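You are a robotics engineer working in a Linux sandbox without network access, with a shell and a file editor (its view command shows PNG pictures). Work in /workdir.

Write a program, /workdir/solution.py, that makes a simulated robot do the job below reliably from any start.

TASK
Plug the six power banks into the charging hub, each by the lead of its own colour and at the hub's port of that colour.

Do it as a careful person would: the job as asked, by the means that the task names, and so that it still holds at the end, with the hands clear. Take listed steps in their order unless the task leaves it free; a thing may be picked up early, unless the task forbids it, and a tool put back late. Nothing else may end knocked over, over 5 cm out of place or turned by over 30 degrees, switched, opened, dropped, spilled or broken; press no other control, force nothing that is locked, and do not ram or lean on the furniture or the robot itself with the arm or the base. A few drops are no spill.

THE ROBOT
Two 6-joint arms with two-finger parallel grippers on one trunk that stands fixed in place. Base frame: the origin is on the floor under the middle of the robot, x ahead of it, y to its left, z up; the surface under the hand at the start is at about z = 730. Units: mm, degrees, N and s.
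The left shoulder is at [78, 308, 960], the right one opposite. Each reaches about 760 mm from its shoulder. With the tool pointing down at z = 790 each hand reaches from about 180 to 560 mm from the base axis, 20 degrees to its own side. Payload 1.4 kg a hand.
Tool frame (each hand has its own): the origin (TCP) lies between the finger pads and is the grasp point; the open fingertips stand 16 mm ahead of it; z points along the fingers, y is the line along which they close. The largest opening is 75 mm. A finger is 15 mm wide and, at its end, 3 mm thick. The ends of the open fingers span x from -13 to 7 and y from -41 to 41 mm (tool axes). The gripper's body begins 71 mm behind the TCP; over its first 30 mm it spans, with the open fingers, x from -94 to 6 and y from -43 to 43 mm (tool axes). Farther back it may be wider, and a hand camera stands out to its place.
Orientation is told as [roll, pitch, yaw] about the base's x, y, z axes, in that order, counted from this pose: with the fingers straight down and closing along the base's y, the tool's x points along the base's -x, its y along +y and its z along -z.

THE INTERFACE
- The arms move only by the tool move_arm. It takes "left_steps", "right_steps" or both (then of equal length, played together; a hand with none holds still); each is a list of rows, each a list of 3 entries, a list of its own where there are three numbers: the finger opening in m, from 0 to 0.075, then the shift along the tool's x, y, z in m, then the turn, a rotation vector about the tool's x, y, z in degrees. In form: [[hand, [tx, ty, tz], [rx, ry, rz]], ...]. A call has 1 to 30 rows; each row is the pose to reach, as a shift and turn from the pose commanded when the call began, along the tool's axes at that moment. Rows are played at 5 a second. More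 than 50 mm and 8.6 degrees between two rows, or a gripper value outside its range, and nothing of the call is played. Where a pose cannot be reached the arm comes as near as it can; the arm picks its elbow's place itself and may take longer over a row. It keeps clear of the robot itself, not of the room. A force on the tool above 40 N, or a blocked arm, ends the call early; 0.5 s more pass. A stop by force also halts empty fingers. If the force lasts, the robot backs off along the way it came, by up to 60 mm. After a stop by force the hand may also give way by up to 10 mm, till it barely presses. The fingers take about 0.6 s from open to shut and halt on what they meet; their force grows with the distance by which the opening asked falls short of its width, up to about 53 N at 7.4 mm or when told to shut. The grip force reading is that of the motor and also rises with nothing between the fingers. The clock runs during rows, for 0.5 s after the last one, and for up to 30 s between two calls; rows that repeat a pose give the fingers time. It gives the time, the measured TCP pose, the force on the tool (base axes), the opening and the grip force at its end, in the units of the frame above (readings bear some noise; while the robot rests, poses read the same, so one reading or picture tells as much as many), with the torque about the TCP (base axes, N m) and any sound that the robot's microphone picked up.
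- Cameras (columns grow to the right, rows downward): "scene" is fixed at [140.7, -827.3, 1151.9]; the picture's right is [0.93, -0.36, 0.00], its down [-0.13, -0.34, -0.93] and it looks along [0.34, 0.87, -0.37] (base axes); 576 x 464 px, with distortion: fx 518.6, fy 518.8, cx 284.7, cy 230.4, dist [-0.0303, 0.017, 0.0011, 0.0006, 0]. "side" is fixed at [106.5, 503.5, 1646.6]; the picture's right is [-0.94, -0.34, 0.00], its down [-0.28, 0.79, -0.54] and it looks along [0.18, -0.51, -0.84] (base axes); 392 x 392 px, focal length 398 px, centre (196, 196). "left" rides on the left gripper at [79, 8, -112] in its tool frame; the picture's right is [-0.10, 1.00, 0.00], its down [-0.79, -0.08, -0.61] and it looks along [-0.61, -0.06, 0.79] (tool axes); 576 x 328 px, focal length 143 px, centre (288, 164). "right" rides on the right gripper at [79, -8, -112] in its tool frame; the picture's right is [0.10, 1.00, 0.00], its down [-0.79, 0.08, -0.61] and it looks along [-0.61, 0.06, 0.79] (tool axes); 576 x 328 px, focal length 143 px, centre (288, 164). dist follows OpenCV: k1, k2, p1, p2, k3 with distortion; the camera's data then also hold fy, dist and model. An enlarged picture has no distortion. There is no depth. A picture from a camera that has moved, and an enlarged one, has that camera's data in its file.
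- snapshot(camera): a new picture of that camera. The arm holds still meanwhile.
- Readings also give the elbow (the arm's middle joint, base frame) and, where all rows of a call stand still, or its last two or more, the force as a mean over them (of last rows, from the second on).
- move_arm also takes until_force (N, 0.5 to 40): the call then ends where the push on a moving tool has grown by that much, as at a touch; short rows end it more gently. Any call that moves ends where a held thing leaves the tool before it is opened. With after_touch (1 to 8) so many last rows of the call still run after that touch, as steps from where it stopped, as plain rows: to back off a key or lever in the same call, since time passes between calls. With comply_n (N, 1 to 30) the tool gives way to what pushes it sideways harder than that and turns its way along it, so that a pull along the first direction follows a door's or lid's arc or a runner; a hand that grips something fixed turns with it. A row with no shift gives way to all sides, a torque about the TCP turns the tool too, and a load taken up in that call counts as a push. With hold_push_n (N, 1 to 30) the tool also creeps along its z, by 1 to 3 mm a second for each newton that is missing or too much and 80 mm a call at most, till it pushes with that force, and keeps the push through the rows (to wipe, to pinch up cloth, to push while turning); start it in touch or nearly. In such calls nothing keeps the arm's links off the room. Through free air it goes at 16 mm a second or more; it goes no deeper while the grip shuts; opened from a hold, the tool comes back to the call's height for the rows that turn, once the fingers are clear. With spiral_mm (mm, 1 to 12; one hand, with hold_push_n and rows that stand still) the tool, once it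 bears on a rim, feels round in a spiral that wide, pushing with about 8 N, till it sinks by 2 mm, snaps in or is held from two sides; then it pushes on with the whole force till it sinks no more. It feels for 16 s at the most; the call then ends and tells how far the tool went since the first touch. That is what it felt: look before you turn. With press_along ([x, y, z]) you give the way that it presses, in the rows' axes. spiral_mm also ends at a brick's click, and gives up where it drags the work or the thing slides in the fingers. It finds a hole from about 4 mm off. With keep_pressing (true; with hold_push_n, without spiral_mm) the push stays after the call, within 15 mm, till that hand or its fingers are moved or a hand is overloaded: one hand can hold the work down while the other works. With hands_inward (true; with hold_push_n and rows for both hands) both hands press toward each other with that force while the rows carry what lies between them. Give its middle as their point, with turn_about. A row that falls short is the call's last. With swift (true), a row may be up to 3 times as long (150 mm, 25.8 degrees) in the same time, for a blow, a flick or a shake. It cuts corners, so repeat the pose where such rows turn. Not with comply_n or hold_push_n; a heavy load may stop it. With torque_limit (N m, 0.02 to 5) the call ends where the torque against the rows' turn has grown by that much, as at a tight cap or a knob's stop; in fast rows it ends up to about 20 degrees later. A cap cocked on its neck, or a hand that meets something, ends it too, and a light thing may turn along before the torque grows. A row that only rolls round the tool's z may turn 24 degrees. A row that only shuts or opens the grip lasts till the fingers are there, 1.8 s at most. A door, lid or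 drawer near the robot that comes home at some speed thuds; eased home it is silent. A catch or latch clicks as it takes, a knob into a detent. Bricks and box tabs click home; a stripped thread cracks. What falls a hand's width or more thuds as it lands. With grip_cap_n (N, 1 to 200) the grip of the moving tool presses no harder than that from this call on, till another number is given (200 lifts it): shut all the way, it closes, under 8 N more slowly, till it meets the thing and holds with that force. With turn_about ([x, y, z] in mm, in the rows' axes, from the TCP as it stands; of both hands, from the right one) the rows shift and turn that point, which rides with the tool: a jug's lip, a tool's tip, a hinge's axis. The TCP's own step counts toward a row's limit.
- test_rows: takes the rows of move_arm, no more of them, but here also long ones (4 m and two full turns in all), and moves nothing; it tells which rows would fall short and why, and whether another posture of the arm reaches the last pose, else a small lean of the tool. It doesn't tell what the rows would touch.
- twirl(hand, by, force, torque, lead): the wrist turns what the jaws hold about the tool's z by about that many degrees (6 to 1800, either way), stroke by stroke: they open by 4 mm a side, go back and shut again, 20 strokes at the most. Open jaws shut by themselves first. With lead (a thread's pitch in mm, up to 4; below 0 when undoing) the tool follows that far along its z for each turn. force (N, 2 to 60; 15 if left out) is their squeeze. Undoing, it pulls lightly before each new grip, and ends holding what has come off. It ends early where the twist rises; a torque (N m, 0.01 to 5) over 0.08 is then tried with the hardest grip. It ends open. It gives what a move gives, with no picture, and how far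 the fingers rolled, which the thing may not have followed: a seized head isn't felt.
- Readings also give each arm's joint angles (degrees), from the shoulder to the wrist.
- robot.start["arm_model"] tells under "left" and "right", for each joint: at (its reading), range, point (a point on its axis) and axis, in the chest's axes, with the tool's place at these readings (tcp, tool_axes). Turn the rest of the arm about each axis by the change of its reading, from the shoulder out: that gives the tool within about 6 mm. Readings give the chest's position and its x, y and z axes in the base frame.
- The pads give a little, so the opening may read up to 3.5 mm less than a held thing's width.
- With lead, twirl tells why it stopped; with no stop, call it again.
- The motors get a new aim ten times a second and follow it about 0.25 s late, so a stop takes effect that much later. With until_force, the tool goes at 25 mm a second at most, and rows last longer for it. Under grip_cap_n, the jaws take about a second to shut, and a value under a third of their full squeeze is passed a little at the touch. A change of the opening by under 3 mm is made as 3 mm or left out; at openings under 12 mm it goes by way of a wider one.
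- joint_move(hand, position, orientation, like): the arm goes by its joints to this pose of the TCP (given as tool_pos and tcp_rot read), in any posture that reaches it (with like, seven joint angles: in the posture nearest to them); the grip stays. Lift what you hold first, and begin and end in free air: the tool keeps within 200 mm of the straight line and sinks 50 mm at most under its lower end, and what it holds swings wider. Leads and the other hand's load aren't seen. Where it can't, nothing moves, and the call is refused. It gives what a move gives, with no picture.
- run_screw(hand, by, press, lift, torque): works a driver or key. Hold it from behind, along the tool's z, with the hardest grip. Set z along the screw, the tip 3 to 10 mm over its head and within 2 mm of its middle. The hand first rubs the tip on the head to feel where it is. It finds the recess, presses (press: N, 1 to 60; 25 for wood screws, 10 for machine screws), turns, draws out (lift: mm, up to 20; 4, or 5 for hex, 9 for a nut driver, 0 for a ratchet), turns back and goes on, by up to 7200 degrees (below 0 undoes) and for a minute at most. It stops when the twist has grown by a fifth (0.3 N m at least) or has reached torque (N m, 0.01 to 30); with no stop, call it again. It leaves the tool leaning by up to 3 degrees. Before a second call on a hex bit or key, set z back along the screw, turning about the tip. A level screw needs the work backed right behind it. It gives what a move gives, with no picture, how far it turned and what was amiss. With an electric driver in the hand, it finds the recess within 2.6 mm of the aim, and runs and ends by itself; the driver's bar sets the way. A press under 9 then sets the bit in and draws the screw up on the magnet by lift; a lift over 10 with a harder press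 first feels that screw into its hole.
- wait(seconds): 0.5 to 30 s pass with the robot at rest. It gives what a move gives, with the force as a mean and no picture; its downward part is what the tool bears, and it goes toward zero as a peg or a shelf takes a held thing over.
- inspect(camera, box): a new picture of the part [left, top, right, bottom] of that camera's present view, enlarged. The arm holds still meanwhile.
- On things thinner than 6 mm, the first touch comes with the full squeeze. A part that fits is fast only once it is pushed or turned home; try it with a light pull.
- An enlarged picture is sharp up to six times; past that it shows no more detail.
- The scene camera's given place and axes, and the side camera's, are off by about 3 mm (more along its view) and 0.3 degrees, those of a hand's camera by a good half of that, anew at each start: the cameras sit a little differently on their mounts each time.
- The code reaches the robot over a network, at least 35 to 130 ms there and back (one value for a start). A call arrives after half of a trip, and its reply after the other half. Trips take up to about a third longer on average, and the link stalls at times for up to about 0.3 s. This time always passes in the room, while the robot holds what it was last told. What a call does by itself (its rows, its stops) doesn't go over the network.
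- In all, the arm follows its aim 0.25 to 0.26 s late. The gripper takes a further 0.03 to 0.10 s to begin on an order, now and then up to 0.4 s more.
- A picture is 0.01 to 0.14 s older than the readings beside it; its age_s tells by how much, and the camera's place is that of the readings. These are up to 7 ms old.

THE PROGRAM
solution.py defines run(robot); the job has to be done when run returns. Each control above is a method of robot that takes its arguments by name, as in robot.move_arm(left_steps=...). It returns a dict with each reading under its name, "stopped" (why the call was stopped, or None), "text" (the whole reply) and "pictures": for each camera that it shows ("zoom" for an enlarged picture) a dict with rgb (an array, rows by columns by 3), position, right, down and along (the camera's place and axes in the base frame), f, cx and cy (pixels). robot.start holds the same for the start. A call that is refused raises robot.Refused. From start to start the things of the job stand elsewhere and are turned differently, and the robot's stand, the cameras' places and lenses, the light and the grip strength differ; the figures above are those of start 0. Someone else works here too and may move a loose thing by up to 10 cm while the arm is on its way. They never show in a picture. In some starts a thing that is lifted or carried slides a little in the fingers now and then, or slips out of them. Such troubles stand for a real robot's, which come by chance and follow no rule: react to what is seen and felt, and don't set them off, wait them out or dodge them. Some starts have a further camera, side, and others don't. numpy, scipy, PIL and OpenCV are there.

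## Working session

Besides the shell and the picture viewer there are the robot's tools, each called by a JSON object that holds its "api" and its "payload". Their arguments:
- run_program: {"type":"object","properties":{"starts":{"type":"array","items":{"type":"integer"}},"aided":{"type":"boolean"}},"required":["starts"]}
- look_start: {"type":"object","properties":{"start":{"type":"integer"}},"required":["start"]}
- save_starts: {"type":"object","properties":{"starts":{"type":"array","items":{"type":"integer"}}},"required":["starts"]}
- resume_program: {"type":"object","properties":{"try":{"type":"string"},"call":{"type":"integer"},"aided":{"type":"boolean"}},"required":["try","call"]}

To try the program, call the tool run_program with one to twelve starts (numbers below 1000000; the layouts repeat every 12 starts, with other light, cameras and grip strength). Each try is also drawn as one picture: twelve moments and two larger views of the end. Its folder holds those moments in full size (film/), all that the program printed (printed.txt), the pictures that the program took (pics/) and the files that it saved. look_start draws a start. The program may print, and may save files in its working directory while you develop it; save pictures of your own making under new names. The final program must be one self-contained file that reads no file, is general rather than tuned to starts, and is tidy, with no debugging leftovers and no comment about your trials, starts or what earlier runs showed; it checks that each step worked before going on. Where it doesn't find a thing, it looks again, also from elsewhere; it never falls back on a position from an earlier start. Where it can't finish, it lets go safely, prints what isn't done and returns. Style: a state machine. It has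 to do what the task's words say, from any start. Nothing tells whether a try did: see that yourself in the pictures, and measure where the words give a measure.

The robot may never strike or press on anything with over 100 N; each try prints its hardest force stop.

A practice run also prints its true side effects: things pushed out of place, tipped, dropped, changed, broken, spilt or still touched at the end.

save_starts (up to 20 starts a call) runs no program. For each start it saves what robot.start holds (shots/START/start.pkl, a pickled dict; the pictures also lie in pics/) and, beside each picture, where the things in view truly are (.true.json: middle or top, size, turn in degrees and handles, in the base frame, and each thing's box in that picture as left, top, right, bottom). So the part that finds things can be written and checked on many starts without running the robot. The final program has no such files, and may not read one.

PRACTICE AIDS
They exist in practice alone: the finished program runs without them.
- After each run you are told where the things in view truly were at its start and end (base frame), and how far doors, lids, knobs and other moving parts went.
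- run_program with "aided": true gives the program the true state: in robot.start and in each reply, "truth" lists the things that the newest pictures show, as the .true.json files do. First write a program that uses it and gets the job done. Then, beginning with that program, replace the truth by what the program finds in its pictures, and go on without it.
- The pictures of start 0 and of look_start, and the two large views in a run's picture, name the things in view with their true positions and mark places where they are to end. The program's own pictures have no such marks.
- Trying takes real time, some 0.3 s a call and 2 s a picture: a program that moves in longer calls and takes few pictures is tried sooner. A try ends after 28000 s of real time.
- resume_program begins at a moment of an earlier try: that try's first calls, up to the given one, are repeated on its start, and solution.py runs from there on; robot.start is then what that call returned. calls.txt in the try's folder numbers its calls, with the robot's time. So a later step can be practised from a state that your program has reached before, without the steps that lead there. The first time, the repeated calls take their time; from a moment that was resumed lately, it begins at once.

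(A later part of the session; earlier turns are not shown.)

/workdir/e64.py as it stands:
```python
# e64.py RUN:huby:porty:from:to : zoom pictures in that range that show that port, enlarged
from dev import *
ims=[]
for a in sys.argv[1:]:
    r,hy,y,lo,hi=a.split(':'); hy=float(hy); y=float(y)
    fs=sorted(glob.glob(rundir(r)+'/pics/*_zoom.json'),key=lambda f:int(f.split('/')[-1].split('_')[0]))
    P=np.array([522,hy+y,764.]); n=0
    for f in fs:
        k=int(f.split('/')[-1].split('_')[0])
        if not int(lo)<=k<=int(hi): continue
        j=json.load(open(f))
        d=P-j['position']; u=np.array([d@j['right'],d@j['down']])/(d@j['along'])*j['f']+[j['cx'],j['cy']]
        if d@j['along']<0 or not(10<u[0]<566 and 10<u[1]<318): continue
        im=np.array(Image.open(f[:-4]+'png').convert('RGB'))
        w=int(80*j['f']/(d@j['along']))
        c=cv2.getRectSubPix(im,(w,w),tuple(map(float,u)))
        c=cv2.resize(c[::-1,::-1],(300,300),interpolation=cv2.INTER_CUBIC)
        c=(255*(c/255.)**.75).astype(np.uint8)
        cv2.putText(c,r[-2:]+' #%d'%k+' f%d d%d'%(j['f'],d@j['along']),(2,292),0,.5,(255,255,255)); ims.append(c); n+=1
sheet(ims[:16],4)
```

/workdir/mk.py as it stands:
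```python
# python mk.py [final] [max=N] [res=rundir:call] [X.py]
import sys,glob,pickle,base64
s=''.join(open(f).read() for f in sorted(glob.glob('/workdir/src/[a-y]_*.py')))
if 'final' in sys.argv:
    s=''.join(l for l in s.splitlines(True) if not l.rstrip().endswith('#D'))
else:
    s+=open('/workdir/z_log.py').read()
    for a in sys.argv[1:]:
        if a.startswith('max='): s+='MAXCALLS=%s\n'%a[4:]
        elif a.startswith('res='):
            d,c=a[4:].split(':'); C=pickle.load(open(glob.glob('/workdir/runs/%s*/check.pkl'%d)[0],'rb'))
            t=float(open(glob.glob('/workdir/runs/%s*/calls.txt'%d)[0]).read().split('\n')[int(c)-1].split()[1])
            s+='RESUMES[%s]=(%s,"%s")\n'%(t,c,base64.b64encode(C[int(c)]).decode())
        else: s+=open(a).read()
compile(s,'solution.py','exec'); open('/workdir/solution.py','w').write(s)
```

```bash
cd /workdir && cut -c1-260 runs/063_start44/out.txt | head -40; sed -n 1,100p runs/063_start44/calls.txt | tail -3; ls runs/063_start44/pics | head -3; python e64.py 063_start44:0:220:0:2000
```

```text
> review  @342 0s
  bank green [57.0 -1.5 40.0 -0.9 72.0 -1.9 60.0 -0.9]
review rS[0.8 0.3 0.5 0.3] gS[0.0 -1.2 -0.5 -1.0] gL[] bL[-0.1 -0.1 -0.1 -0.1] rL[0.1 0.1 0.4 0.1 0.3] bS[0.5 0.5]
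  gap 11.3 [0.8 1.7 0.1]
   ! 502.1 None snap
  tip [6.5 -0.8 0.8] #23
  F 21
> scan  @388 506s
choose pyo pL(-33,-87,3):1.1b18 pS(-34,-44,-1):-0.0b21 yL(-121,-53,13):9.3b14p31 yS(-100,-91,14):3.6b1p28 oL(-147,232,29):0.0 oS(-169,271,30):-0.0
> trace purple small plug @404 524s
  burdens pS:60/91 pL:60/12
  hoist left [-34.6 -44.2] [-237.1 -60.4] [-330.0 -60.0] cost 2.8 hook 19 [-162.6 62.1] hang 206 yaw -14>29 spot -104 #32
  pinch 2.5 [-2.4 -4.4 0.0] 1 [-3.7 4.7 4.6]
MAXCALLS
real 150s cpu 9s calls 418 sim 564
98 130.1 s inspect
99 131.5 s move_arm
100 133.1 s move_arm
387_zoom.json
387_zoom.png
388_zoom.json
```

```bash
cd /workdir && python mk.py final && cp -r src src_064 && cp solution.py final_064.py
awk '$2>625 && $2<760' runs/061_start61/calls.txt | awk '{printf "%s:%s:%s ", $1,$2,substr($4,1,1)}'; echo; python - <<'E'
import glob,json,numpy as np
fs=sorted(glob.glob('runs/061_start61/pics/*.json'),key=lambda f:int(f.split('/')[-1].split('_')[0]))
for f in fs:
    k=int(f.split('/')[-1].split('_')[0])
    if 500<k<625:
        j=json.load(open(f)); print(f.split('/')[-1][:-5],round(j['f']),np.round(j['position']),end=' | ')
E
```

```text
476:626.7:m 477:626.8:i 478:627.9:m 479:629.3:m 480:630.9:m 481:632.7:m 482:632.8:i 483:634.4:m 484:634.5:i 485:634.8:i 486:636.8:m 487:636.9:i 488:638.4:m 489:638.5:i 490:638.8:t 491:642.2:m 492:642.3:i 493:642.6:i 494:644.5:m 495:645.9:m 496:647.6:m 497:649.0:m 498:650.6:m 499:652.6:m 500:652.7:i 501:654.4:m 502:654.4:i 503:654.7:i 504:656.8:m 505:656.9:i 506:658.3:m 507:658.4:i 508:658.8:t 509:662.2:m 510:662.2:i 511:662.6:i 512:664.5:m 513:665.9:m 514:667.5:m 515:667.5:i 516:669.0:m 517:670.6:m 518:673.4:m 519:675.0:m 520:676.4:m 521:677.8:m 522:679.0:m 523:681.6:m 524:681.7:i 525:683.4:m 526:683.5:i 527:683.8:i 528:685.7:m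 529:685.8:i 530:687.3:m 531:687.3:i 532:689.8:t 533:693.0:m 534:693.1:i 535:694.5:m 536:696.5:m 537:699.3:m 538:701.5:m 539:708.2:m 540:714.8:m 541:721.0:m 542:722.4:m 543:723.8:m 544:725.8:m 545:725.9:i 546:727.0:m 547:727.1:i 548:728.6:m 549:728.7:i 550:730.5:m 551:730.5:i 552:730.9:i 553:733.0:m 554:733.1:t 555:737.7:m 556:737.8:i 557:738.0:i 558:739.9:m 559:741.9:m 560:743.5:m 561:745.3:m 562:745.4:i 563:747.3:m 564:747.4:i 565:748.9:m 566:750.5:m 567:754.5:m 568:754.6:i 569:754.9:i 570:756.2:m 571:757.8:m 572:757.9:i 
501_zoom 286 [316. 226. 976.] | 502_zoom 499 [316. 226. 976.] | 507_zoom 286 [338.  91. 862.] | 508_zoom 711 [338.  91. 862.] | 512_zoom 711 [337.  88. 807.] | 516_zoom 314 [ 332. -228.  863.] | 517_zoom 853 [ 332. -228.  863.] | 520_zoom 429 [ 351. -184.  840.] | 522_zoom 371 [ 369. -184.  837.] | 524_zoom 429 [ 379. -186.  838.] | 526_zoom 429 [ 384. -186.  836.] | 532_zoom 286 [ 317. -216. 1013.] | 534_zoom 286 [ 357. -217.  973.] | 535_zoom 499 [ 357. -217.  973.] | 537_zoom 286 [ 257.  -49. 1027.] | 539_zoom 286 [ 347.  -79. 1014.] | 542_zoom 286 [ 262. -241.  852.] | 543_zoom 711 [ 262. -241.  852.] | 550_zoom 286 [ 320. -215. 1013.] | 552_zoom 286 [ 357. -217.  974.] | 553_zoom 499 [ 357. -217.  974.] | 555_zoom 286 [ 258.  -49. 1026.] | 557_zoom 286 [ 347.  -78. 1016.] | 560_zoom 286 [ 262. -242.  852.] | 561_zoom 711 [ 262. -242.  852.] | 566_zoom 711 [ 259. -246.  800.] | 575_zoom 286 [ 349.  -70. 1014.] | 577_zoom 286 [380. -78. 971.] | 578_zoom 499 [380. -78. 971.] | 580_zoom 286 [ 260.  -29. 1019.] | 582_zoom 286 [ 354.  -79. 1015.] | 585_zoom 429 [ 228. -186.  891.] | 597_zoom 286 [ 306. -208. 1012.] | 599_zoom 286 [ 306. -208. 1012.] | 601_zoom 286 [ 330. -169. 1012.] | 603_zoom 286 [ 361. -189.  974.] | 604_zoom 499 [ 361. -190.  974.]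 | 608_zoom 286 [334. -51. 857.] | 609_zoom 711 [334. -51. 857.] | 614_zoom 711 [336. -59. 813.] | 617_zoom 711 [334. -57. 815.] | 621_zoom 314 [328. 115. 859.] | 622_zoom 853 [328. 115. 859.] | 
```

```bash
cd /workdir && ls runs/061_start61/pics | grep png | awk -F_ '$1>=540 && $1<=575' | tr '\n' ' '; python mont.py 2 1 runs/061_start61/pics/{542,543,560,561,566,575}_zoom.png; sed -n '/    def hover/,/    def take/p' src/h_job.py | grep -v "#D"; sed -n '/    def move/,/    def grip/p' src/d_arm.py | grep -v "#D"
```

```text
542_zoom.png 543_zoom.png 550_zoom.png 552_zoom.png 553_zoom.png 555_zoom.png 557_zoom.png 560_zoom.png 561_zoom.png 566_zoom.png 575_zoom.png     def hover(self):
        """Brings the fingers over the plug, and measures its place from there."""
        arm, grasp = self.arm, self.grasp
        self.end.misgrips += 1
        arm.offsets, arm.opening = arm.usual_offsets, NARROW
        arm.move(grasp.tool_pose(90, grasp.sweep), grasp.tool_pose(48, grasp.sweep))
        self.lead = 0.8 * (arm.joints(grasp.tool_pose(48, grasp.sweep)) - arm.q)
        arm.register(arm.look(carry(arm.where(), [0, 0, 30]), 2), self.station.parts())
        self.measure_lying(steady=False)
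        return self.descend

    def descend(self):
        """Lowers the fingers round the plug. They open only just above it, so that no cable gets between them."""
        arm, grasp = self.arm, self.grasp
        above = grasp.tool_pose(14, grasp.sweep)
        for attempt in range(4):
            arm.move(*[grasp.tool_pose(30, grasp.sweep)] * (attempt > 0), above, lead=self.lead, pace=8)
            self.lead = self.lead + 0.7 * (arm.joints(above) - arm.q)
            error = carry(inv(grasp.frame()), arm.fingertips()) - [grasp.sweep, 0, 14]
            if (abs(error[:2]) < [3, (grasp.opening - grasp.width) / 6]).all():
                break
        arm.grip(grasp.opening)
        if grasp.sweep:
            arm.move(grasp.tool_pose(0, grasp.sweep), grasp.tool_pose(0, -3), lead=self.lead, pace=5, rest=0)
        arm.move(grasp.tool_pose(-2), lead=self.lead, pace=4)
        return self.take

    def take(self):
    def move(self, *goals, pace=35.0, lead=0.0, rest=1):
        """Goes through the goals in straight lines, pace mm to a row. The joints aim past them by lead."""
        aims = [self.aim]
        for goal in goals:
            aims += self.line(aims[-1], self.chain.forward(self.joints(goal) + lead), pace)
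        self.play(aims[1:] + aims[-1:] * rest)

    def lead_for(self, force, point):
        """How far the joints must aim past their place for the point to push with that force."""
        _, axes, points = self.chain.links(self.q + self.offsets)
        return np.cross(axes, carry(self.station, point) - points) @ (self.station[:3, :3] @ force) / 1000 / STIFFNESS

    def register(self, view, parts, reaches=(5, 3, 1.5, 0.7), least=60):
        """Refines the joints' offsets for this posture by the parts of the station that the view shows.

        Their outlines are sought where they are expected, and where their colours are. There they must fit far better.
        """
        def camera(offsets):
            return self.correction(view.q, offsets) @ view.read

        def fitted(start):
            fit = Fit([view], parts, lambda x, _: view.T @ inv(camera(start + x)), np.full(6, 0.5), reaches)
            return fit.matched, start + fit.x

        matched, offsets = fitted(self.offsets)
        places, pixels = drift(view, parts)
        if len(places) > 10:
            change = least_squares(lambda x: np.r_[(view.project(places, camera(self.offsets + x)) - pixels).mean(0), x],
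                                   np.zeros(6), max_nfev=4).x
            more, others = fitted(self.offsets + change)
            if more > 1.25 * matched + 10:
                matched, offsets = more, others
        if matched >= least:
            self.offsets, view.T = offsets, camera(offsets)
        return matched >= least

    def grip(self, opening, squeeze=FULL_SQUEEZE):
```

View /workdir/v/m.png

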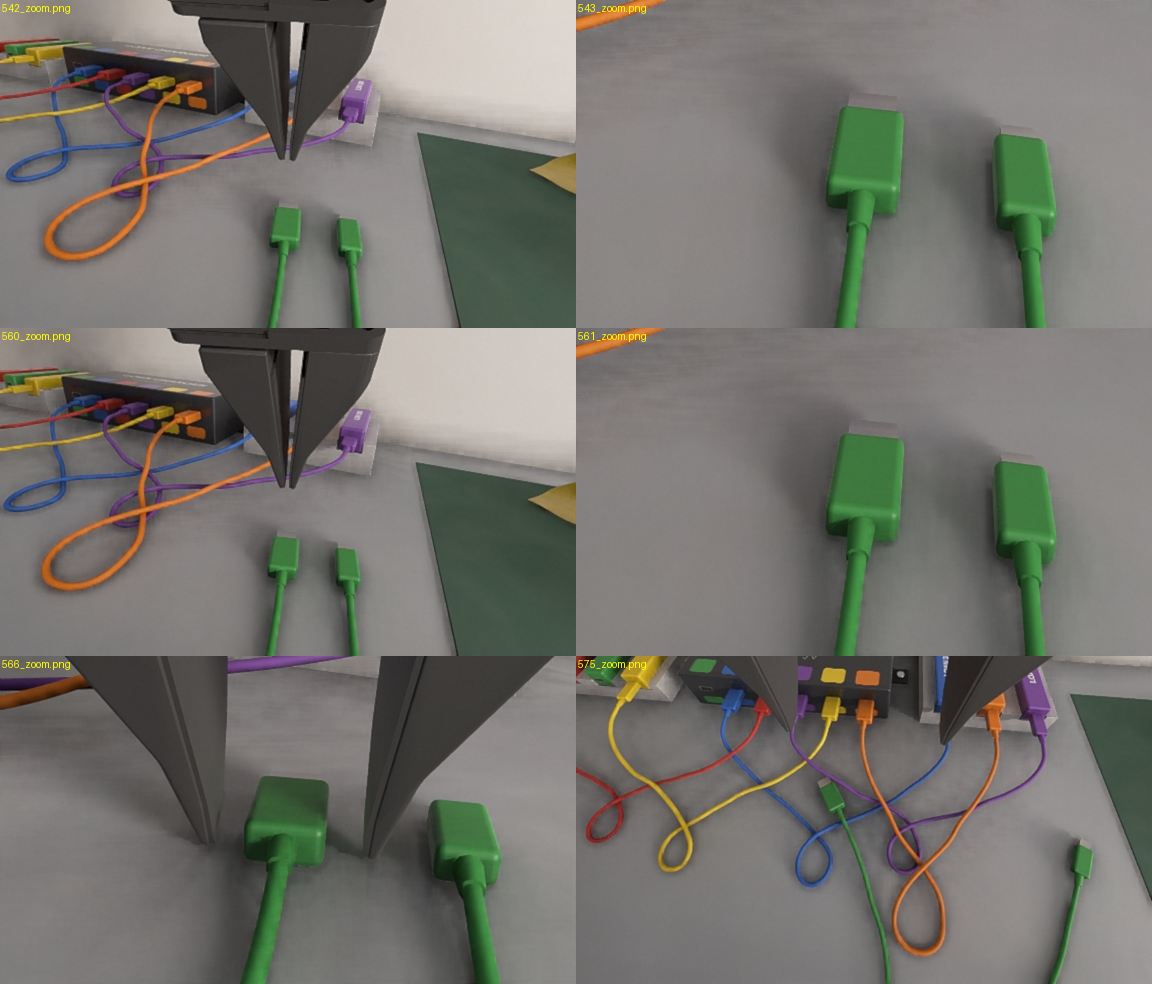

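```bash
cd /workdir && python lint.py; awk 'length>122' solution.py; python dry.py 2>&1 | tail -1; cmp solution.py final_064.py && echo same
```

```text
unused local path arm
attrs never read set()
undefined set()
{'scan': 15, 'choose': 14, 'study': 10, 'T: it is not where it was seen': 1, 'recover': 11, 'trace': 11, 'pinch': 10, 'T: its cable is not where it w': 8, 'hover': 2, 'descend': 2, 'take': 2, 'lift': 2, 'pull': 2, 'T: its cable slipped out of th': 2, 'shift': 1}
same
```

{"api": "run_program", "payload": {"starts": [65,66,67,68,69,70]}}

```text
start 65: the program ran to its end; ended at 799 s after 646 calls; force stops 0; side effects: none; picture: runs/064_start65/film.png
truly, at the start (base frame, mm): orange lead middle [239.0, 294.0, 732.0]; orange large plug middle [361.0, 270.0, 734.0], turned -91.0 degrees; orange small plug middle [361.0, 314.0, 734.0], turned -91.0 degrees; red lead middle [288.0, 166.0, 732.0]; red large plug middle [396.0, 227.0, 734.0], turned -71.0 degrees; red small plug middle [410.0, 186.0, 734.0], turned -71.0 degrees; blue lead middle [368.0, 87.0, 732.0]; blue large plug middle [489.0, 60.0, 734.0], turned -92.0 degrees; blue small plug middle [491.0, 104.0, 734.0], turned -92.0 degrees; yellow lead middle [326.0, 16.0, 732.0]; yellow large plug middle [450.0, 6.0, 734.0], turned -105.0 degrees; yellow small plug middle [439.0, -36.0, 734.0], turned -105.0 degrees; purple lead middle [344.0, -177.0, 734.0]; purple large plug middle [460.0, -136.0, 734.0], turned -64.0 degrees; purple small plug middle [440.0, -97.0, 734.0], turned -62.0 degrees; green lead middle [270.0, -218.0, 732.0]
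truly, at the end (base frame, mm): orange lead middle [410.0, -103.0, 747.0]; orange large plug middle [518.0, -40.0, 764.0], turned -90.0 degrees; orange small plug middle [518.0, -171.0, 764.0], turned -90.0 degrees; red lead middle [433.0, 191.0, 747.0]; red large plug middle [518.0, 68.0, 764.0], turned -90.0 degrees; red small plug middle [518.0, 315.0, 764.0], turned -90.0 degrees; blue lead middle [427.0, -10.0, 747.0]; blue large plug middle [518.0, 104.0, 764.0], turned -90.0 degrees; blue small plug middle [517.0, -125.0, 764.0], turned -90.0 degrees; yellow lead middle [428.0, 111.0, 745.0]; yellow large plug middle [517.0, -4.0, 764.0], turned -91.0 degrees; yellow small plug middle [516.0, 225.0, 764.0], turned -90.0 degrees; purple lead middle [434.0, -91.0, 746.0]; purple large plug middle [517.0, 32.0, 764.0], turned -90.0 degrees; purple small plug middle [518.0, -215.0, 764.0], turned -90.0 degrees; green lead middle [408.0, 202.0, 747.0]
All six banks are plugged into the hub.

start 66: the program ran to its end; ended at 840 s after 618 calls; force stops 0; side effects: none; picture: runs/064_start66/film.png
truly, at the start (base frame, mm): orange lead middle [273.0, 305.0, 732.0]; orange large plug middle [394.0, 335.0, 734.0], turned -66.0 degrees; orange small plug middle [376.0, 375.0, 734.0], turned -66.0 degrees; red lead middle [256.0, 165.0, 732.0]; red large plug middle [378.0, 193.0, 734.0], turned -87.0 degrees; red small plug middle [378.0, 149.0, 734.0], turned -87.0 degrees; blue lead middle [373.0, 150.0, 732.0]; blue large plug middle [497.0, 137.0, 734.0], turned -86.0 degrees; blue small plug middle [493.0, 180.0, 734.0], turned -86.0 degrees; yellow lead middle [290.0, 56.0, 732.0]; yellow large plug middle [413.0, 75.0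, 734.0], turned -91.0 degrees; yellow small plug middle [412.0, 31.0, 734.0], turned -91.0 degrees; purple lead middle [305.0, -83.0, 732.0]; purple large plug middle [424.0, -50.0, 734.0], turned -64.0 degrees; purple small plug middle [405.0, -11.0, 734.0], turned -64.0 degrees; green lead middle [329.0, -182.0, 732.0]
truly, at the end (base frame, mm): orange lead middle [409.0, -51.0, 747.0]; orange large plug middle [518.0, 10.0, 764.0], turned -90.0 degrees; orange small plug middle [517.0, -119.0, 764.0], turned -91.0 degrees; red lead middle [433.0, 243.0, 745.0]; red large plug middle [517.0, 118.0, 763.0], turned -90.0 degrees; red small plug middle [517.0, 365.0, 764.0], turned -90.0 degrees; blue lead middle [429.0, 41.0, 745.0]; blue large plug middle [517.0, 154.0, 764.0], turned -90.0 degrees; blue small plug middle [517.0, -75.0, 764.0], turned -90.0 degrees; yellow lead middle [427.0, 161.0, 746.0]; yellow large plug middle [518.0, 46.0, 764.0], turned -90.0 degrees; yellow small plug middle [517.0, 275.0, 764.0], turned -90.0 degrees; purple lead middle [433.0, -42.0, 748.0]; purple large plug middle [517.0, 82.0, 764.0], turned -90.0 degrees; purple small plug middle [517.0, -165.0, 764.0], turned -91.0 degrees; green lead middle [410.0, 252.0, 747.0]
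All six banks are plugged into the hub.

start 67: the program ran to its end; ended at 987 s after 730 calls; force stops 0; side effects: none; picture: runs/064_start67/film.png
truly, at the start (base frame, mm): orange lead middle [286.0, 275.0, 732.0]; orange large plug middle [408.0, 254.0, 734.0], turned -89.0 degrees; orange small plug middle [407.0, 298.0, 734.0], turned -89.0 degrees; red lead middle [263.0, 188.0, 734.0]; red large plug middle [387.0, 220.0, 734.0], turned -87.0 degrees; red small plug middle [382.0, 173.0, 735.0], turned -86.0 degrees; blue lead middle [318.0, 160.0, 733.0]; blue large plug middle [419.0, 86.0, 734.0], turned -116.0 degrees; blue small plug middle [437.0, 126.0, 734.0], turned -116.0 degrees; yellow lead middle [365.0, 31.0, 732.0]; yellow large plug middle [486.0, 3.0, 734.0], turned -113.0 degrees; yellow small plug middle [468.0, -38.0, 734.0], turned -113.0 degrees; purple lead middle [340.0, -87.0, 732.0]; purple large plug middle [454.0, -136.0, 734.0], turned -102.0 degrees; purple small plug middle [464.0, -93.0, 734.0], turned -103.0 degrees; green lead middle [257.0, -192.0, 732.0]
truly, at the end (base frame, mm): orange lead middle [410.0, -103.0, 747.0]; orange large plug middle [517.0, -40.0, 764.0], turned -90.0 degrees; orange small plug middle [518.0, -170.0, 764.0], turned -90.0 degrees; red lead middle [433.0, 191.0, 746.0]; red large plug middle [517.0, 68.0, 764.0], turned -90.0 degrees; red small plug middle [517.0, 315.0, 764.0], turned -90.0 degrees; blue lead middle [428.0, -9.0, 745.0]; blue large plug middle [517.0, 104.0, 764.0], turned -90.0 degrees; blue small plug middle [516.0, -124.0, 764.0], turned -91.0 degrees; yellow lead middle [427.0, 110.0, 748.0]; yellow large plug middle [517.0,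 -4.0, 764.0], turned -90.0 degrees; yellow small plug middle [517.0, 225.0, 764.0], turned -90.0 degrees; purple lead middle [434.0, -92.0, 748.0]; purple large plug middle [517.0, 32.0, 764.0], turned -90.0 degrees; purple small plug middle [517.0, -215.0, 764.0], turned -90.0 degrees; green lead middle [406.0, 195.0, 749.0]
green small plug: the fingers shut to 1 mm on its cable
All six banks are plugged into the hub.

start 68: the program ran to its end; ended at 869 s after 672 calls; force stops 0; side effects: none; picture: runs/064_start68/film.png
truly, at the start (base frame, mm): orange lead middle [267.0, 190.0, 732.0]; orange large plug middle [384.0, 232.0, 734.0], turned -60.0 degrees; orange small plug middle [361.0, 270.0, 734.0], turned -60.0 degrees; red lead middle [359.0, 219.0, 734.0]; red large plug middle [481.0, 232.0, 734.0], turned -95.0 degrees; red small plug middle [477.0, 188.0, 734.0], turned -95.0 degrees; blue lead middle [324.0, 7.0, 732.0]; blue large plug middle [441.0, 48.0, 734.0], turned -61.0 degrees; blue small plug middle [419.0, 86.0, 734.0], turned -61.0 degrees; yellow lead middle [303.0, -101.0, 732.0]; yellow large plug middle [416.0, -48.0, 734.0], turned -75.0 degrees; yellow small plug middle [427.0, -91.0, 734.0], turned -75.0 degrees; purple lead middle [378.0, -66.0, 733.0]; purple large plug middle [498.0, -88.0, 734.0], turned -88.0 degrees; purple small plug middle [496.0, -44.0, 734.0], turned -88.0 degrees; green lead middle [351.0, -176.0, 732.0]
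truly, at the end (base frame, mm): orange lead middle [410.0, -153.0, 746.0]; orange large plug middle [517.0, -90.0, 764.0], turned -90.0 degrees; orange small plug middle [517.0, -220.0, 764.0], turned -90.0 degrees; red lead middle [439.0, 146.0, 755.0]; red large plug middle [518.0, 18.0, 764.0], turned -90.0 degrees; red small plug middle [517.0, 265.0, 764.0], turned -89.0 degrees; blue lead middle [427.0, -59.0, 746.0]; blue large plug middle [517.0, 54.0, 764.0], turned -89.0 degrees; blue small plug middle [518.0, -175.0, 764.0], turned -90.0 degrees; yellow lead middle [427.0, 60.0, 747.0]; yellow large plug middle [517.0, -54.0, 764.0], turned -90.0 degrees; yellow small plug middle [517.0, 174.0, 764.0], turned -89.0 degrees; purple lead middle [441.0, -142.0, 746.0]; purple large plug middle [517.0, -18.0, 764.0], turned -90.0 degrees; purple small plug middle [518.0, -264.0, 764.0], turned -91.0 degrees; green lead middle [408.0, 150.0, 744.0]
All six banks are plugged into the hub.

start 69: the program ran to its end; ended at 902 s after 707 calls; force stops 0; side effects: none; picture: runs/064_start69/film.png
truly, at the start (base frame, mm): orange lead middle [255.0, 303.0, 732.0]; orange large plug middle [369.0, 255.0, 734.0], turned -102.0 degrees; orange small plug middle [378.0, 298.0, 734.0], turned -103.0 degrees; red lead middle [255.0, 134.0, 733.0]; red large plug middle [382.0, 147.0, 734.0], turned -96.0 degrees; red small plug middle [371.0, 90.0, 734.0], turned -95.0 degrees; blue lead middle [357.0, 88.0, 732.0]; blue large plug middle [481.0, 95.0, 734.0], turned -77.0 degrees; blue small plug middle [470.0, 138.0, 734.0], turned -78.0 degrees; yellow lead middle [316.0, -43.0, 734.0]; yellow large plug middle [410.0, 26.0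, 735.0], turned -65.0 degrees; yellow small plug middle [432.0, 8.0, 735.0], turned -61.0 degrees; purple lead middle [371.0, -34.0, 733.0]; purple large plug middle [473.0, -103.0, 734.0], turned -115.0 degrees; purple small plug middle [492.0, -63.0, 734.0], turned -115.0 degrees; green lead middle [248.0, -207.0, 732.0]
truly, at the end (base frame, mm): orange lead middle [409.0, -100.0, 747.0]; orange large plug middle [518.0, -40.0, 764.0], turned -90.0 degrees; orange small plug middle [516.0, -170.0, 764.0], turned -90.0 degrees; red lead middle [433.0, 192.0, 746.0]; red large plug middle [517.0, 68.0, 764.0], turned -90.0 degrees; red small plug middle [516.0, 314.0, 764.0], turned -89.0 degrees; blue lead middle [429.0, -10.0, 747.0]; blue large plug middle [517.0, 104.0, 764.0], turned -90.0 degrees; blue small plug middle [518.0, -125.0, 764.0], turned -90.0 degrees; yellow lead middle [428.0, 111.0, 747.0]; yellow large plug middle [518.0, -4.0, 764.0], turned -90.0 degrees; yellow small plug middle [518.0, 226.0, 764.0], turned -90.0 degrees; purple lead middle [436.0, -91.0, 746.0]; purple large plug middle [518.0, 32.0, 764.0], turned -90.0 degrees; purple small plug middle [518.0, -215.0, 764.0], turned -90.0 degrees; green lead middle [408.0, 202.0, 746.0]
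All six banks are plugged into the hub.

start 70: the program ran to its end; ended at 994 s after 700 calls; force stops 0; side effects: none; picture: runs/064_start70/film.png
truly, at the start (base frame, mm): orange lead middle [367.0, 261.0, 732.0]; orange large plug middle [489.0, 277.0, 734.0], turned -73.0 degrees; orange small plug middle [478.0, 320.0, 734.0], turned -72.0 degrees; red lead middle [284.0, 209.0, 733.0]; red large plug middle [402.0, 194.0, 735.0], turned -109.0 degrees; red small plug middle [398.0, 152.0, 734.0], turned -108.0 degrees; blue lead middle [354.0, 60.0, 735.0]; blue large plug middle [478.0, 73.0, 734.0], turned -75.0 degrees; blue small plug middle [464.0, 116.0, 734.0], turned -75.0 degrees; yellow lead middle [321.0, 41.0, 732.0]; yellow large plug middle [445.0, 9.0, 734.0], turned -114.0 degrees; yellow small plug middle [417.0, -33.0, 734.0], turned -109.0 degrees; purple lead middle [332.0, -36.0, 734.0]; purple large plug middle [415.0, -129.0, 734.0], turned -128.0 degrees; purple small plug middle [441.0, -94.0, 734.0], turned -128.0 degrees; green lead middle [297.0, -275.0, 733.0]
truly, at the end (base frame, mm): orange lead middle [410.0, -101.0, 747.0]; orange large plug middle [518.0, -40.0, 764.0], turned -90.0 degrees; orange small plug middle [518.0, -170.0, 764.0], turned -90.0 degrees; red lead middle [433.0, 191.0, 746.0]; red large plug middle [518.0, 68.0, 764.0], turned -90.0 degrees; red small plug middle [517.0, 314.0, 764.0], turned -90.0 degrees; blue lead middle [427.0, -11.0, 745.0]; blue large plug middle [518.0, 104.0, 764.0], turned -90.0 degrees; blue small plug middle [516.0, -125.0, 764.0], turned -90.0 degrees; yellow lead middle [428.0, 108.0, 748.0]; yellow large plug middle [518.0,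 -4.0, 764.0], turned -90.0 degrees; yellow small plug middle [518.0, 225.0, 764.0], turned -90.0 degrees; purple lead middle [434.0, -92.0, 746.0]; purple large plug middle [518.0, 32.0, 764.0], turned -90.0 degrees; purple small plug middle [516.0, -215.0, 764.0], turned -90.0 degrees; green lead middle [409.0, 203.0, 747.0]
All six banks are plugged into the hub.
```

```bash
cd /workdir && cmp solution.py final_064.py && echo same; python e63.py 064_start{65,66,67,68,69,70} && cp v/m.png v/banks.png && python e61.py 064_start65:50 064_start66:100 064_start67:50 064_start68:0 064_start69:50 064_start70:50 && cp v/m.png v/green.png
```

```text
same
```

View /workdir/v/banks.png

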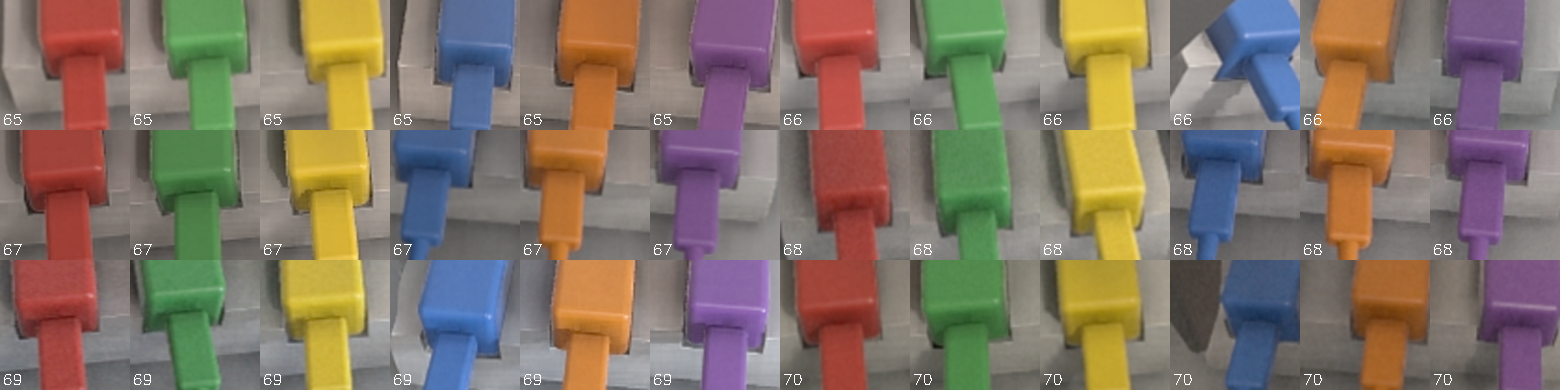

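View /workdir/v/green.png

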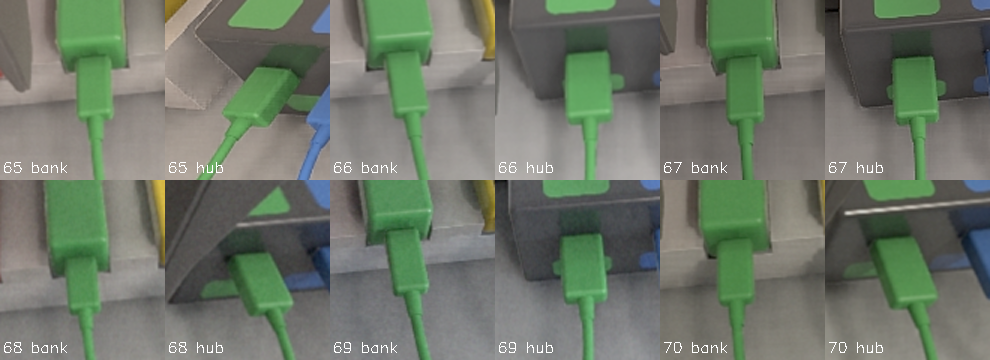

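{"api": "run_program", "payload": {"starts": [71,72,73,74,75,76]}}

```text
start 71: the program ran to its end; ended at 1024 s after 752 calls; force stops 0; side effects: none; picture: runs/065_start71/film.png
truly, at the start (base frame, mm): orange lead middle [303.0, 241.0, 733.0]; orange large plug middle [430.0, 238.0, 735.0], turned -84.0 degrees; orange small plug middle [418.0, 274.0, 734.0], turned -88.0 degrees; red lead middle [346.0, 214.0, 733.0]; red large plug middle [464.0, 187.0, 734.0], turned -118.0 degrees; red small plug middle [451.0, 144.0, 734.0], turned -114.0 degrees; blue lead middle [335.0, 51.0, 733.0]; blue large plug middle [455.0, 54.0, 734.0], turned -73.0 degrees; blue small plug middle [452.0, 100.0, 734.0], turned -79.0 degrees; yellow lead middle [296.0, -5.0, 733.0]; yellow large plug middle [419.0, -32.0, 734.0], turned -108.0 degrees; yellow small plug middle [401.0, -63.0, 734.0], turned -105.0 degrees; purple lead middle [354.0, -189.0, 732.0]; purple large plug middle [473.0, -155.0, 734.0], turned -64.0 degrees; purple small plug middle [454.0, -116.0, 734.0], turned -64.0 degrees; green lead middle [349.0, -286.0, 732.0]
truly, at the end (base frame, mm): orange lead middle [410.0, -155.0, 747.0]; orange large plug middle [517.0, -90.0, 764.0], turned -90.0 degrees; orange small plug middle [518.0, -220.0, 764.0], turned -90.0 degrees; red lead middle [434.0, 140.0, 746.0]; red large plug middle [518.0, 18.0, 764.0], turned -90.0 degrees; red small plug middle [518.0, 265.0, 764.0], turned -90.0 degrees; blue lead middle [427.0, -62.0, 744.0]; blue large plug middle [517.0, 54.0, 763.0], turned -90.0 degrees; blue small plug middle [515.0, -174.0, 764.0], turned -91.0 degrees; yellow lead middle [427.0, 60.0, 748.0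]; yellow large plug middle [518.0, -54.0, 764.0], turned -90.0 degrees; yellow small plug middle [517.0, 175.0, 764.0], turned -90.0 degrees; purple lead middle [434.0, -142.0, 747.0]; purple large plug middle [518.0, -18.0, 764.0], turned -90.0 degrees; purple small plug middle [517.0, -265.0, 764.0], turned -90.0 degrees; green lead middle [409.0, 154.0, 747.0]
red small plug: the left arm was stopped: stopped in row 5 (left hand): the held thing left the tool; the commanded pose is now the measured one
All six banks are plugged into the hub.

start 72: the program ran to its end; ended at 971 s after 675 calls; force stops 0; side effects: none; picture: runs/065_start72/film.png
truly, at the start (base frame, mm): orange lead middle [355.0, 100.0, 732.0]; orange large plug middle [474.0, 134.0, 734.0], turned -64.0 degrees; orange small plug middle [455.0, 173.0, 734.0], turned -64.0 degrees; red lead middle [349.0, 65.0, 732.0]; red large plug middle [472.0, 85.0, 734.0], turned -91.0 degrees; red small plug middle [471.0, 41.0, 734.0], turned -91.0 degrees; blue lead middle [361.0, 6.0, 732.0]; blue large plug middle [473.0, -48.0, 734.0], turned -105.0 degrees; blue small plug middle [484.0, -5.0, 734.0], turned -105.0 degrees; yellow lead middle [329.0, -140.0, 732.0]; yellow large plug middle [453.0, -140.0, 734.0], turned -100.0 degrees; yellow small plug middle [445.0, -183.0, 734.0], turned -100.0 degrees; purple lead middle [292.0, -216.0, 732.0]; purple large plug middle [400.0, -277.0, 734.0], turned -109.0 degrees; purple small plug middle [414.0, -236.0, 734.0], turned -109.0 degrees; green lead middle [317.0, -361.0, 732.0]
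truly, at the end (base frame, mm): orange lead middle [411.0, -241.0, 743.0]; orange large plug middle [517.0, -190.0, 764.0], turned -90.0 degrees; orange small plug middle [515.0, -320.0, 764.0], turned -91.0 degrees; red lead middle [436.0, 42.0, 745.0]; red large plug middle [517.0, -82.0, 764.0], turned -91.0 degrees; red small plug middle [518.0, 165.0, 764.0], turned -90.0 degrees; blue lead middle [428.0, -158.0, 747.0]; blue large plug middle [517.0, -46.0, 764.0], turned -89.0 degrees; blue small plug middle [518.0, -275.0, 764.0], turned -91.0 degrees; yellow lead middle [439.0, -36.0, 749.0]; yellow large plug middle [518.0, -154.0, 764.0], turned -90.0 degrees; yellow small plug middle [517.0, 74.0, 764.0], turned -89.0 degrees; purple lead middle [432.0, -240.0, 758.0]; purple large plug middle [518.0, -118.0, 764.0], turned -90.0 degrees; purple small plug middle [516.0, -365.0, 764.0], turned -90.0 degrees; green lead middle [410.0, 49.0, 747.0]
All six banks are plugged into the hub.

start 73: the program ran to its end; ended at 1180 s after 916 calls; force stops 0; side effects: none; picture: runs/065_start73/film.png
truly, at the start (base frame, mm): orange lead middle [297.0, 267.0, 733.0]; orange large plug middle [414.0, 303.0, 734.0], turned -70.0 degrees; orange small plug middle [397.0, 340.0, 734.0], turned -62.0 degrees; red lead middle [343.0, 228.0, 733.0]; red large plug middle [471.0, 245.0, 734.0], turned -92.0 degrees; red small plug middle [458.0, 201.0, 734.0], turned -86.0 degrees; blue lead middle [347.0, 136.0, 732.0]; blue large plug middle [455.0, 75.0, 734.0], turned -109.0 degrees; blue small plug middle [469.0, 117.0, 734.0], turned -109.0 degrees; yellow lead middle [372.0, 26.0, 732.0]; yellow large plug middle [495.0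, 11.0, 734.0], turned -107.0 degrees; yellow small plug middle [482.0, -31.0, 734.0], turned -107.0 degrees; purple lead middle [321.0, -157.0, 732.0]; purple large plug middle [444.0, -140.0, 734.0], turned -72.0 degrees; purple small plug middle [430.0, -98.0, 734.0], turned -72.0 degrees; green lead middle [270.0, -236.0, 732.0]
truly, at the end (base frame, mm): orange lead middle [409.0, -103.0, 747.0]; orange large plug middle [518.0, -40.0, 764.0], turned -90.0 degrees; orange small plug middle [517.0, -170.0, 764.0], turned -90.0 degrees; red lead middle [434.0, 192.0, 744.0]; red large plug middle [517.0, 68.0, 764.0], turned -90.0 degrees; red small plug middle [518.0, 315.0, 764.0], turned -90.0 degrees; blue lead middle [423.0, -5.0, 743.0]; blue large plug middle [517.0, 104.0, 763.0], turned -90.0 degrees; blue small plug middle [518.0, -124.0, 764.0], turned -91.0 degrees; yellow lead middle [423.0, 112.0, 744.0]; yellow large plug middle [517.0, -4.0, 764.0], turned -90.0 degrees; yellow small plug middle [516.0, 225.0, 764.0], turned -89.0 degrees; purple lead middle [441.0, -100.0, 749.0]; purple large plug middle [517.0, 32.0, 764.0], turned -90.0 degrees; purple small plug middle [516.0, -214.0, 764.0], turned -91.0 degrees; green lead middle [409.0, 194.0, 748.0]
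green large plug: the fingers shut to 17 mm on it
All six banks are plugged into the hub.

start 74: the program ran to its end; ended at 862 s after 655 calls; force stops 0; side effects: none; picture: runs/065_start74/film.png
truly, at the start (base frame, mm): orange lead middle [251.0, 190.0, 732.0]; orange large plug middle [371.0, 160.0, 734.0], turned -93.0 degrees; orange small plug middle [374.0, 204.0, 734.0], turned -93.0 degrees; red lead middle [350.0, 86.0, 732.0]; red large plug middle [458.0, 147.0, 734.0], turned -71.0 degrees; red small plug middle [473.0, 106.0, 734.0], turned -71.0 degrees; blue lead middle [317.0, -45.0, 733.0]; blue large plug middle [438.0, -20.0, 735.0], turned -63.0 degrees; blue small plug middle [422.0, 23.0, 735.0], turned -70.0 degrees; yellow lead middle [381.0, -15.0, 733.0]; yellow large plug middle [504.0, 2.0, 734.0], turned -91.0 degrees; yellow small plug middle [502.0, -42.0, 734.0], turned -91.0 degrees; purple lead middle [287.0, -131.0, 733.0]; purple large plug middle [387.0, -205.0, 734.0], turned -119.0 degrees; purple small plug middle [405.0, -165.0, 734.0], turned -116.0 degrees; green lead middle [308.0, -302.0, 732.0]
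truly, at the end (base frame, mm): orange lead middle [409.0, -203.0, 747.0]; orange large plug middle [518.0, -140.0, 764.0], turned -90.0 degrees; orange small plug middle [516.0, -270.0, 764.0], turned -90.0 degrees; red lead middle [433.0, 90.0, 748.0]; red large plug middle [518.0, -32.0, 764.0], turned -90.0 degrees; red small plug middle [518.0, 215.0, 764.0], turned -90.0 degrees; blue lead middle [428.0, -111.0, 747.0]; blue large plug middle [517.0, 4.0, 764.0], turned -90.0 degrees; blue small plug middle [517.0, -225.0, 764.0], turned -90.0 degrees; yellow lead middle [432.0, 12.0, 747.0]; yellow large plug middle [518.0, -104.0, 764.0], turned -90.0 degrees; yellow small plug middle [518.0, 125.0, 764.0], turned -89.0 degrees; purple lead middle [435.0, -191.0, 745.0]; purple large plug middle [518.0, -68.0, 764.0], turned -90.0 degrees; purple small plug middle [517.0, -315.0, 764.0], turned -90.0 degrees; green lead middle [408.0, 102.0, 747.0]
All six banks are plugged into the hub.

start 75: the program ran to its end; ended at 860 s after 645 calls; force stops 0; side effects: none; picture: runs/065_start75/film.png
truly, at the start (base frame, mm): orange lead middle [291.0, 216.0, 732.0]; orange large plug middle [412.0, 243.0, 734.0], turned -67.0 degrees; orange small plug middle [395.0, 283.0, 734.0], turned -67.0 degrees; red lead middle [358.0, 222.0, 734.0]; red large plug middle [483.0, 196.0, 734.0], turned -129.0 degrees; red small plug middle [455.0, 162.0, 734.0], turned -129.0 degrees; blue lead middle [380.0, 39.0, 732.0]; blue large plug middle [504.0, 32.0, 734.0], turned -83.0 degrees; blue small plug middle [498.0, 76.0, 734.0], turned -83.0 degrees; yellow lead middle [373.0, -65.0, 732.0]; yellow large plug middle [486.0, -12.0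, 734.0], turned -75.0 degrees; yellow small plug middle [497.0, -55.0, 734.0], turned -75.0 degrees; purple lead middle [313.0, -164.0, 734.0]; purple large plug middle [440.0, -161.0, 735.0], turned -77.0 degrees; purple small plug middle [422.0, -108.0, 734.0], turned -81.0 degrees; green lead middle [353.0, -189.0, 733.0]
truly, at the end (base frame, mm): orange lead middle [409.0, -153.0, 748.0]; orange large plug middle [517.0, -90.0, 764.0], turned -90.0 degrees; orange small plug middle [517.0, -220.0, 764.0], turned -90.0 degrees; red lead middle [435.0, 142.0, 748.0]; red large plug middle [518.0, 18.0, 764.0], turned -90.0 degrees; red small plug middle [517.0, 265.0, 764.0], turned -90.0 degrees; blue lead middle [429.0, -62.0, 747.0]; blue large plug middle [517.0, 54.0, 765.0], turned -89.0 degrees; blue small plug middle [518.0, -175.0, 764.0], turned -90.0 degrees; yellow lead middle [427.0, 58.0, 744.0]; yellow large plug middle [518.0, -54.0, 764.0], turned -90.0 degrees; yellow small plug middle [516.0, 175.0, 763.0], turned -89.0 degrees; purple lead middle [434.0, -141.0, 748.0]; purple large plug middle [518.0, -18.0, 764.0], turned -90.0 degrees; purple small plug middle [517.0, -265.0, 764.0], turned -91.0 degrees; green lead middle [408.0, 150.0, 746.0]
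All six banks are plugged into the hub.

start 76: the program ran to its end; ended at 1117 s after 862 calls; force stops 4, the hardest at 40 N; side effects: none; picture: runs/065_start76/film.png
truly, at the start (base frame, mm): orange lead middle [296.0, 288.0, 732.0]; orange large plug middle [400.0, 220.0, 734.0], turned -113.0 degrees; orange small plug middle [417.0, 261.0, 734.0], turned -113.0 degrees; red lead middle [271.0, 121.0, 732.0]; red large plug middle [393.0, 144.0, 734.0], turned -90.0 degrees; red small plug middle [393.0, 100.0, 734.0], turned -90.0 degrees; blue lead middle [382.0, 77.0, 734.0]; blue large plug middle [499.0, 113.0, 734.0], turned -62.0 degrees; blue small plug middle [479.0, 152.0, 734.0], turned -62.0 degrees; yellow lead middle [357.0, 10.0, 732.0]; yellow large plug middle [478.0, -15.0, 734.0], turned -112.0 degrees; yellow small plug middle [462.0, -56.0, 734.0], turned -112.0 degrees; purple lead middle [334.0, -215.0, 732.0]; purple large plug middle [449.0, -182.0, 734.0], turned -69.0 degrees; purple small plug middle [436.0, -139.0, 734.0], turned -59.0 degrees; green lead middle [286.0, -306.0, 732.0]
truly, at the end (base frame, mm): orange lead middle [413.0, -143.0, 747.0]; orange large plug middle [518.0, -90.0, 764.0], turned -90.0 degrees; orange small plug middle [518.0, -220.0, 764.0], turned -90.0 degrees; red lead middle [433.0, 142.0, 747.0]; red large plug middle [518.0, 18.0, 764.0], turned -90.0 degrees; red small plug middle [517.0, 265.0, 764.0], turned -90.0 degrees; blue lead middle [434.0, -59.0, 746.0]; blue large plug middle [517.0, 54.0, 764.0], turned -90.0 degrees; blue small plug middle [518.0, -174.0, 764.0], turned -90.0 degrees; yellow lead middle [428.0, 59.0, 746.0]; yellow large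 plug middle [518.0, -54.0, 764.0], turned -90.0 degrees; yellow small plug middle [518.0, 175.0, 764.0], turned -90.0 degrees; purple lead middle [435.0, -140.0, 748.0]; purple large plug middle [518.0, -18.0, 764.0], turned -90.0 degrees; purple small plug middle [518.0, -265.0, 764.0], turned -90.0 degrees; green lead middle [408.0, 153.0, 746.0]
yellow small plug: the left arm was stopped: stopped in row 6 (left hand): the force on the tool passed its limit at 40 N (the readings are from after the stop); the commanded pose is now the measured one
green large plug: the right arm was stopped: stopped in row 5 (right hand): the force on the tool passed its limit at 40 N (the readings are from after the stop); the commanded pose is now the measured one
orange large plug: the left arm was stopped: stopped in row 1 (left hand): the force on the tool passed its limit at 40 N (the readings are from after the stop); the commanded pose is now the measured one
orange large plug: the left arm was stopped: stopped in row 1 (left hand): the force on the tool passed its limit at 40 N (the readings are from after the stop); the commanded pose is now the measured one
All six banks are plugged into the hub.
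```

```bash
cd /workdir; python e63.py 065_start{71,72,73,74,75,76} && cp v/m.png v/banks.png && python e61.py 065_start71:0 065_start72:-100 065_start73:50 065_start74:-50 065_start75:0 065_start76:0 && cp v/m.png v/green.png
```

```text
(no output)
```

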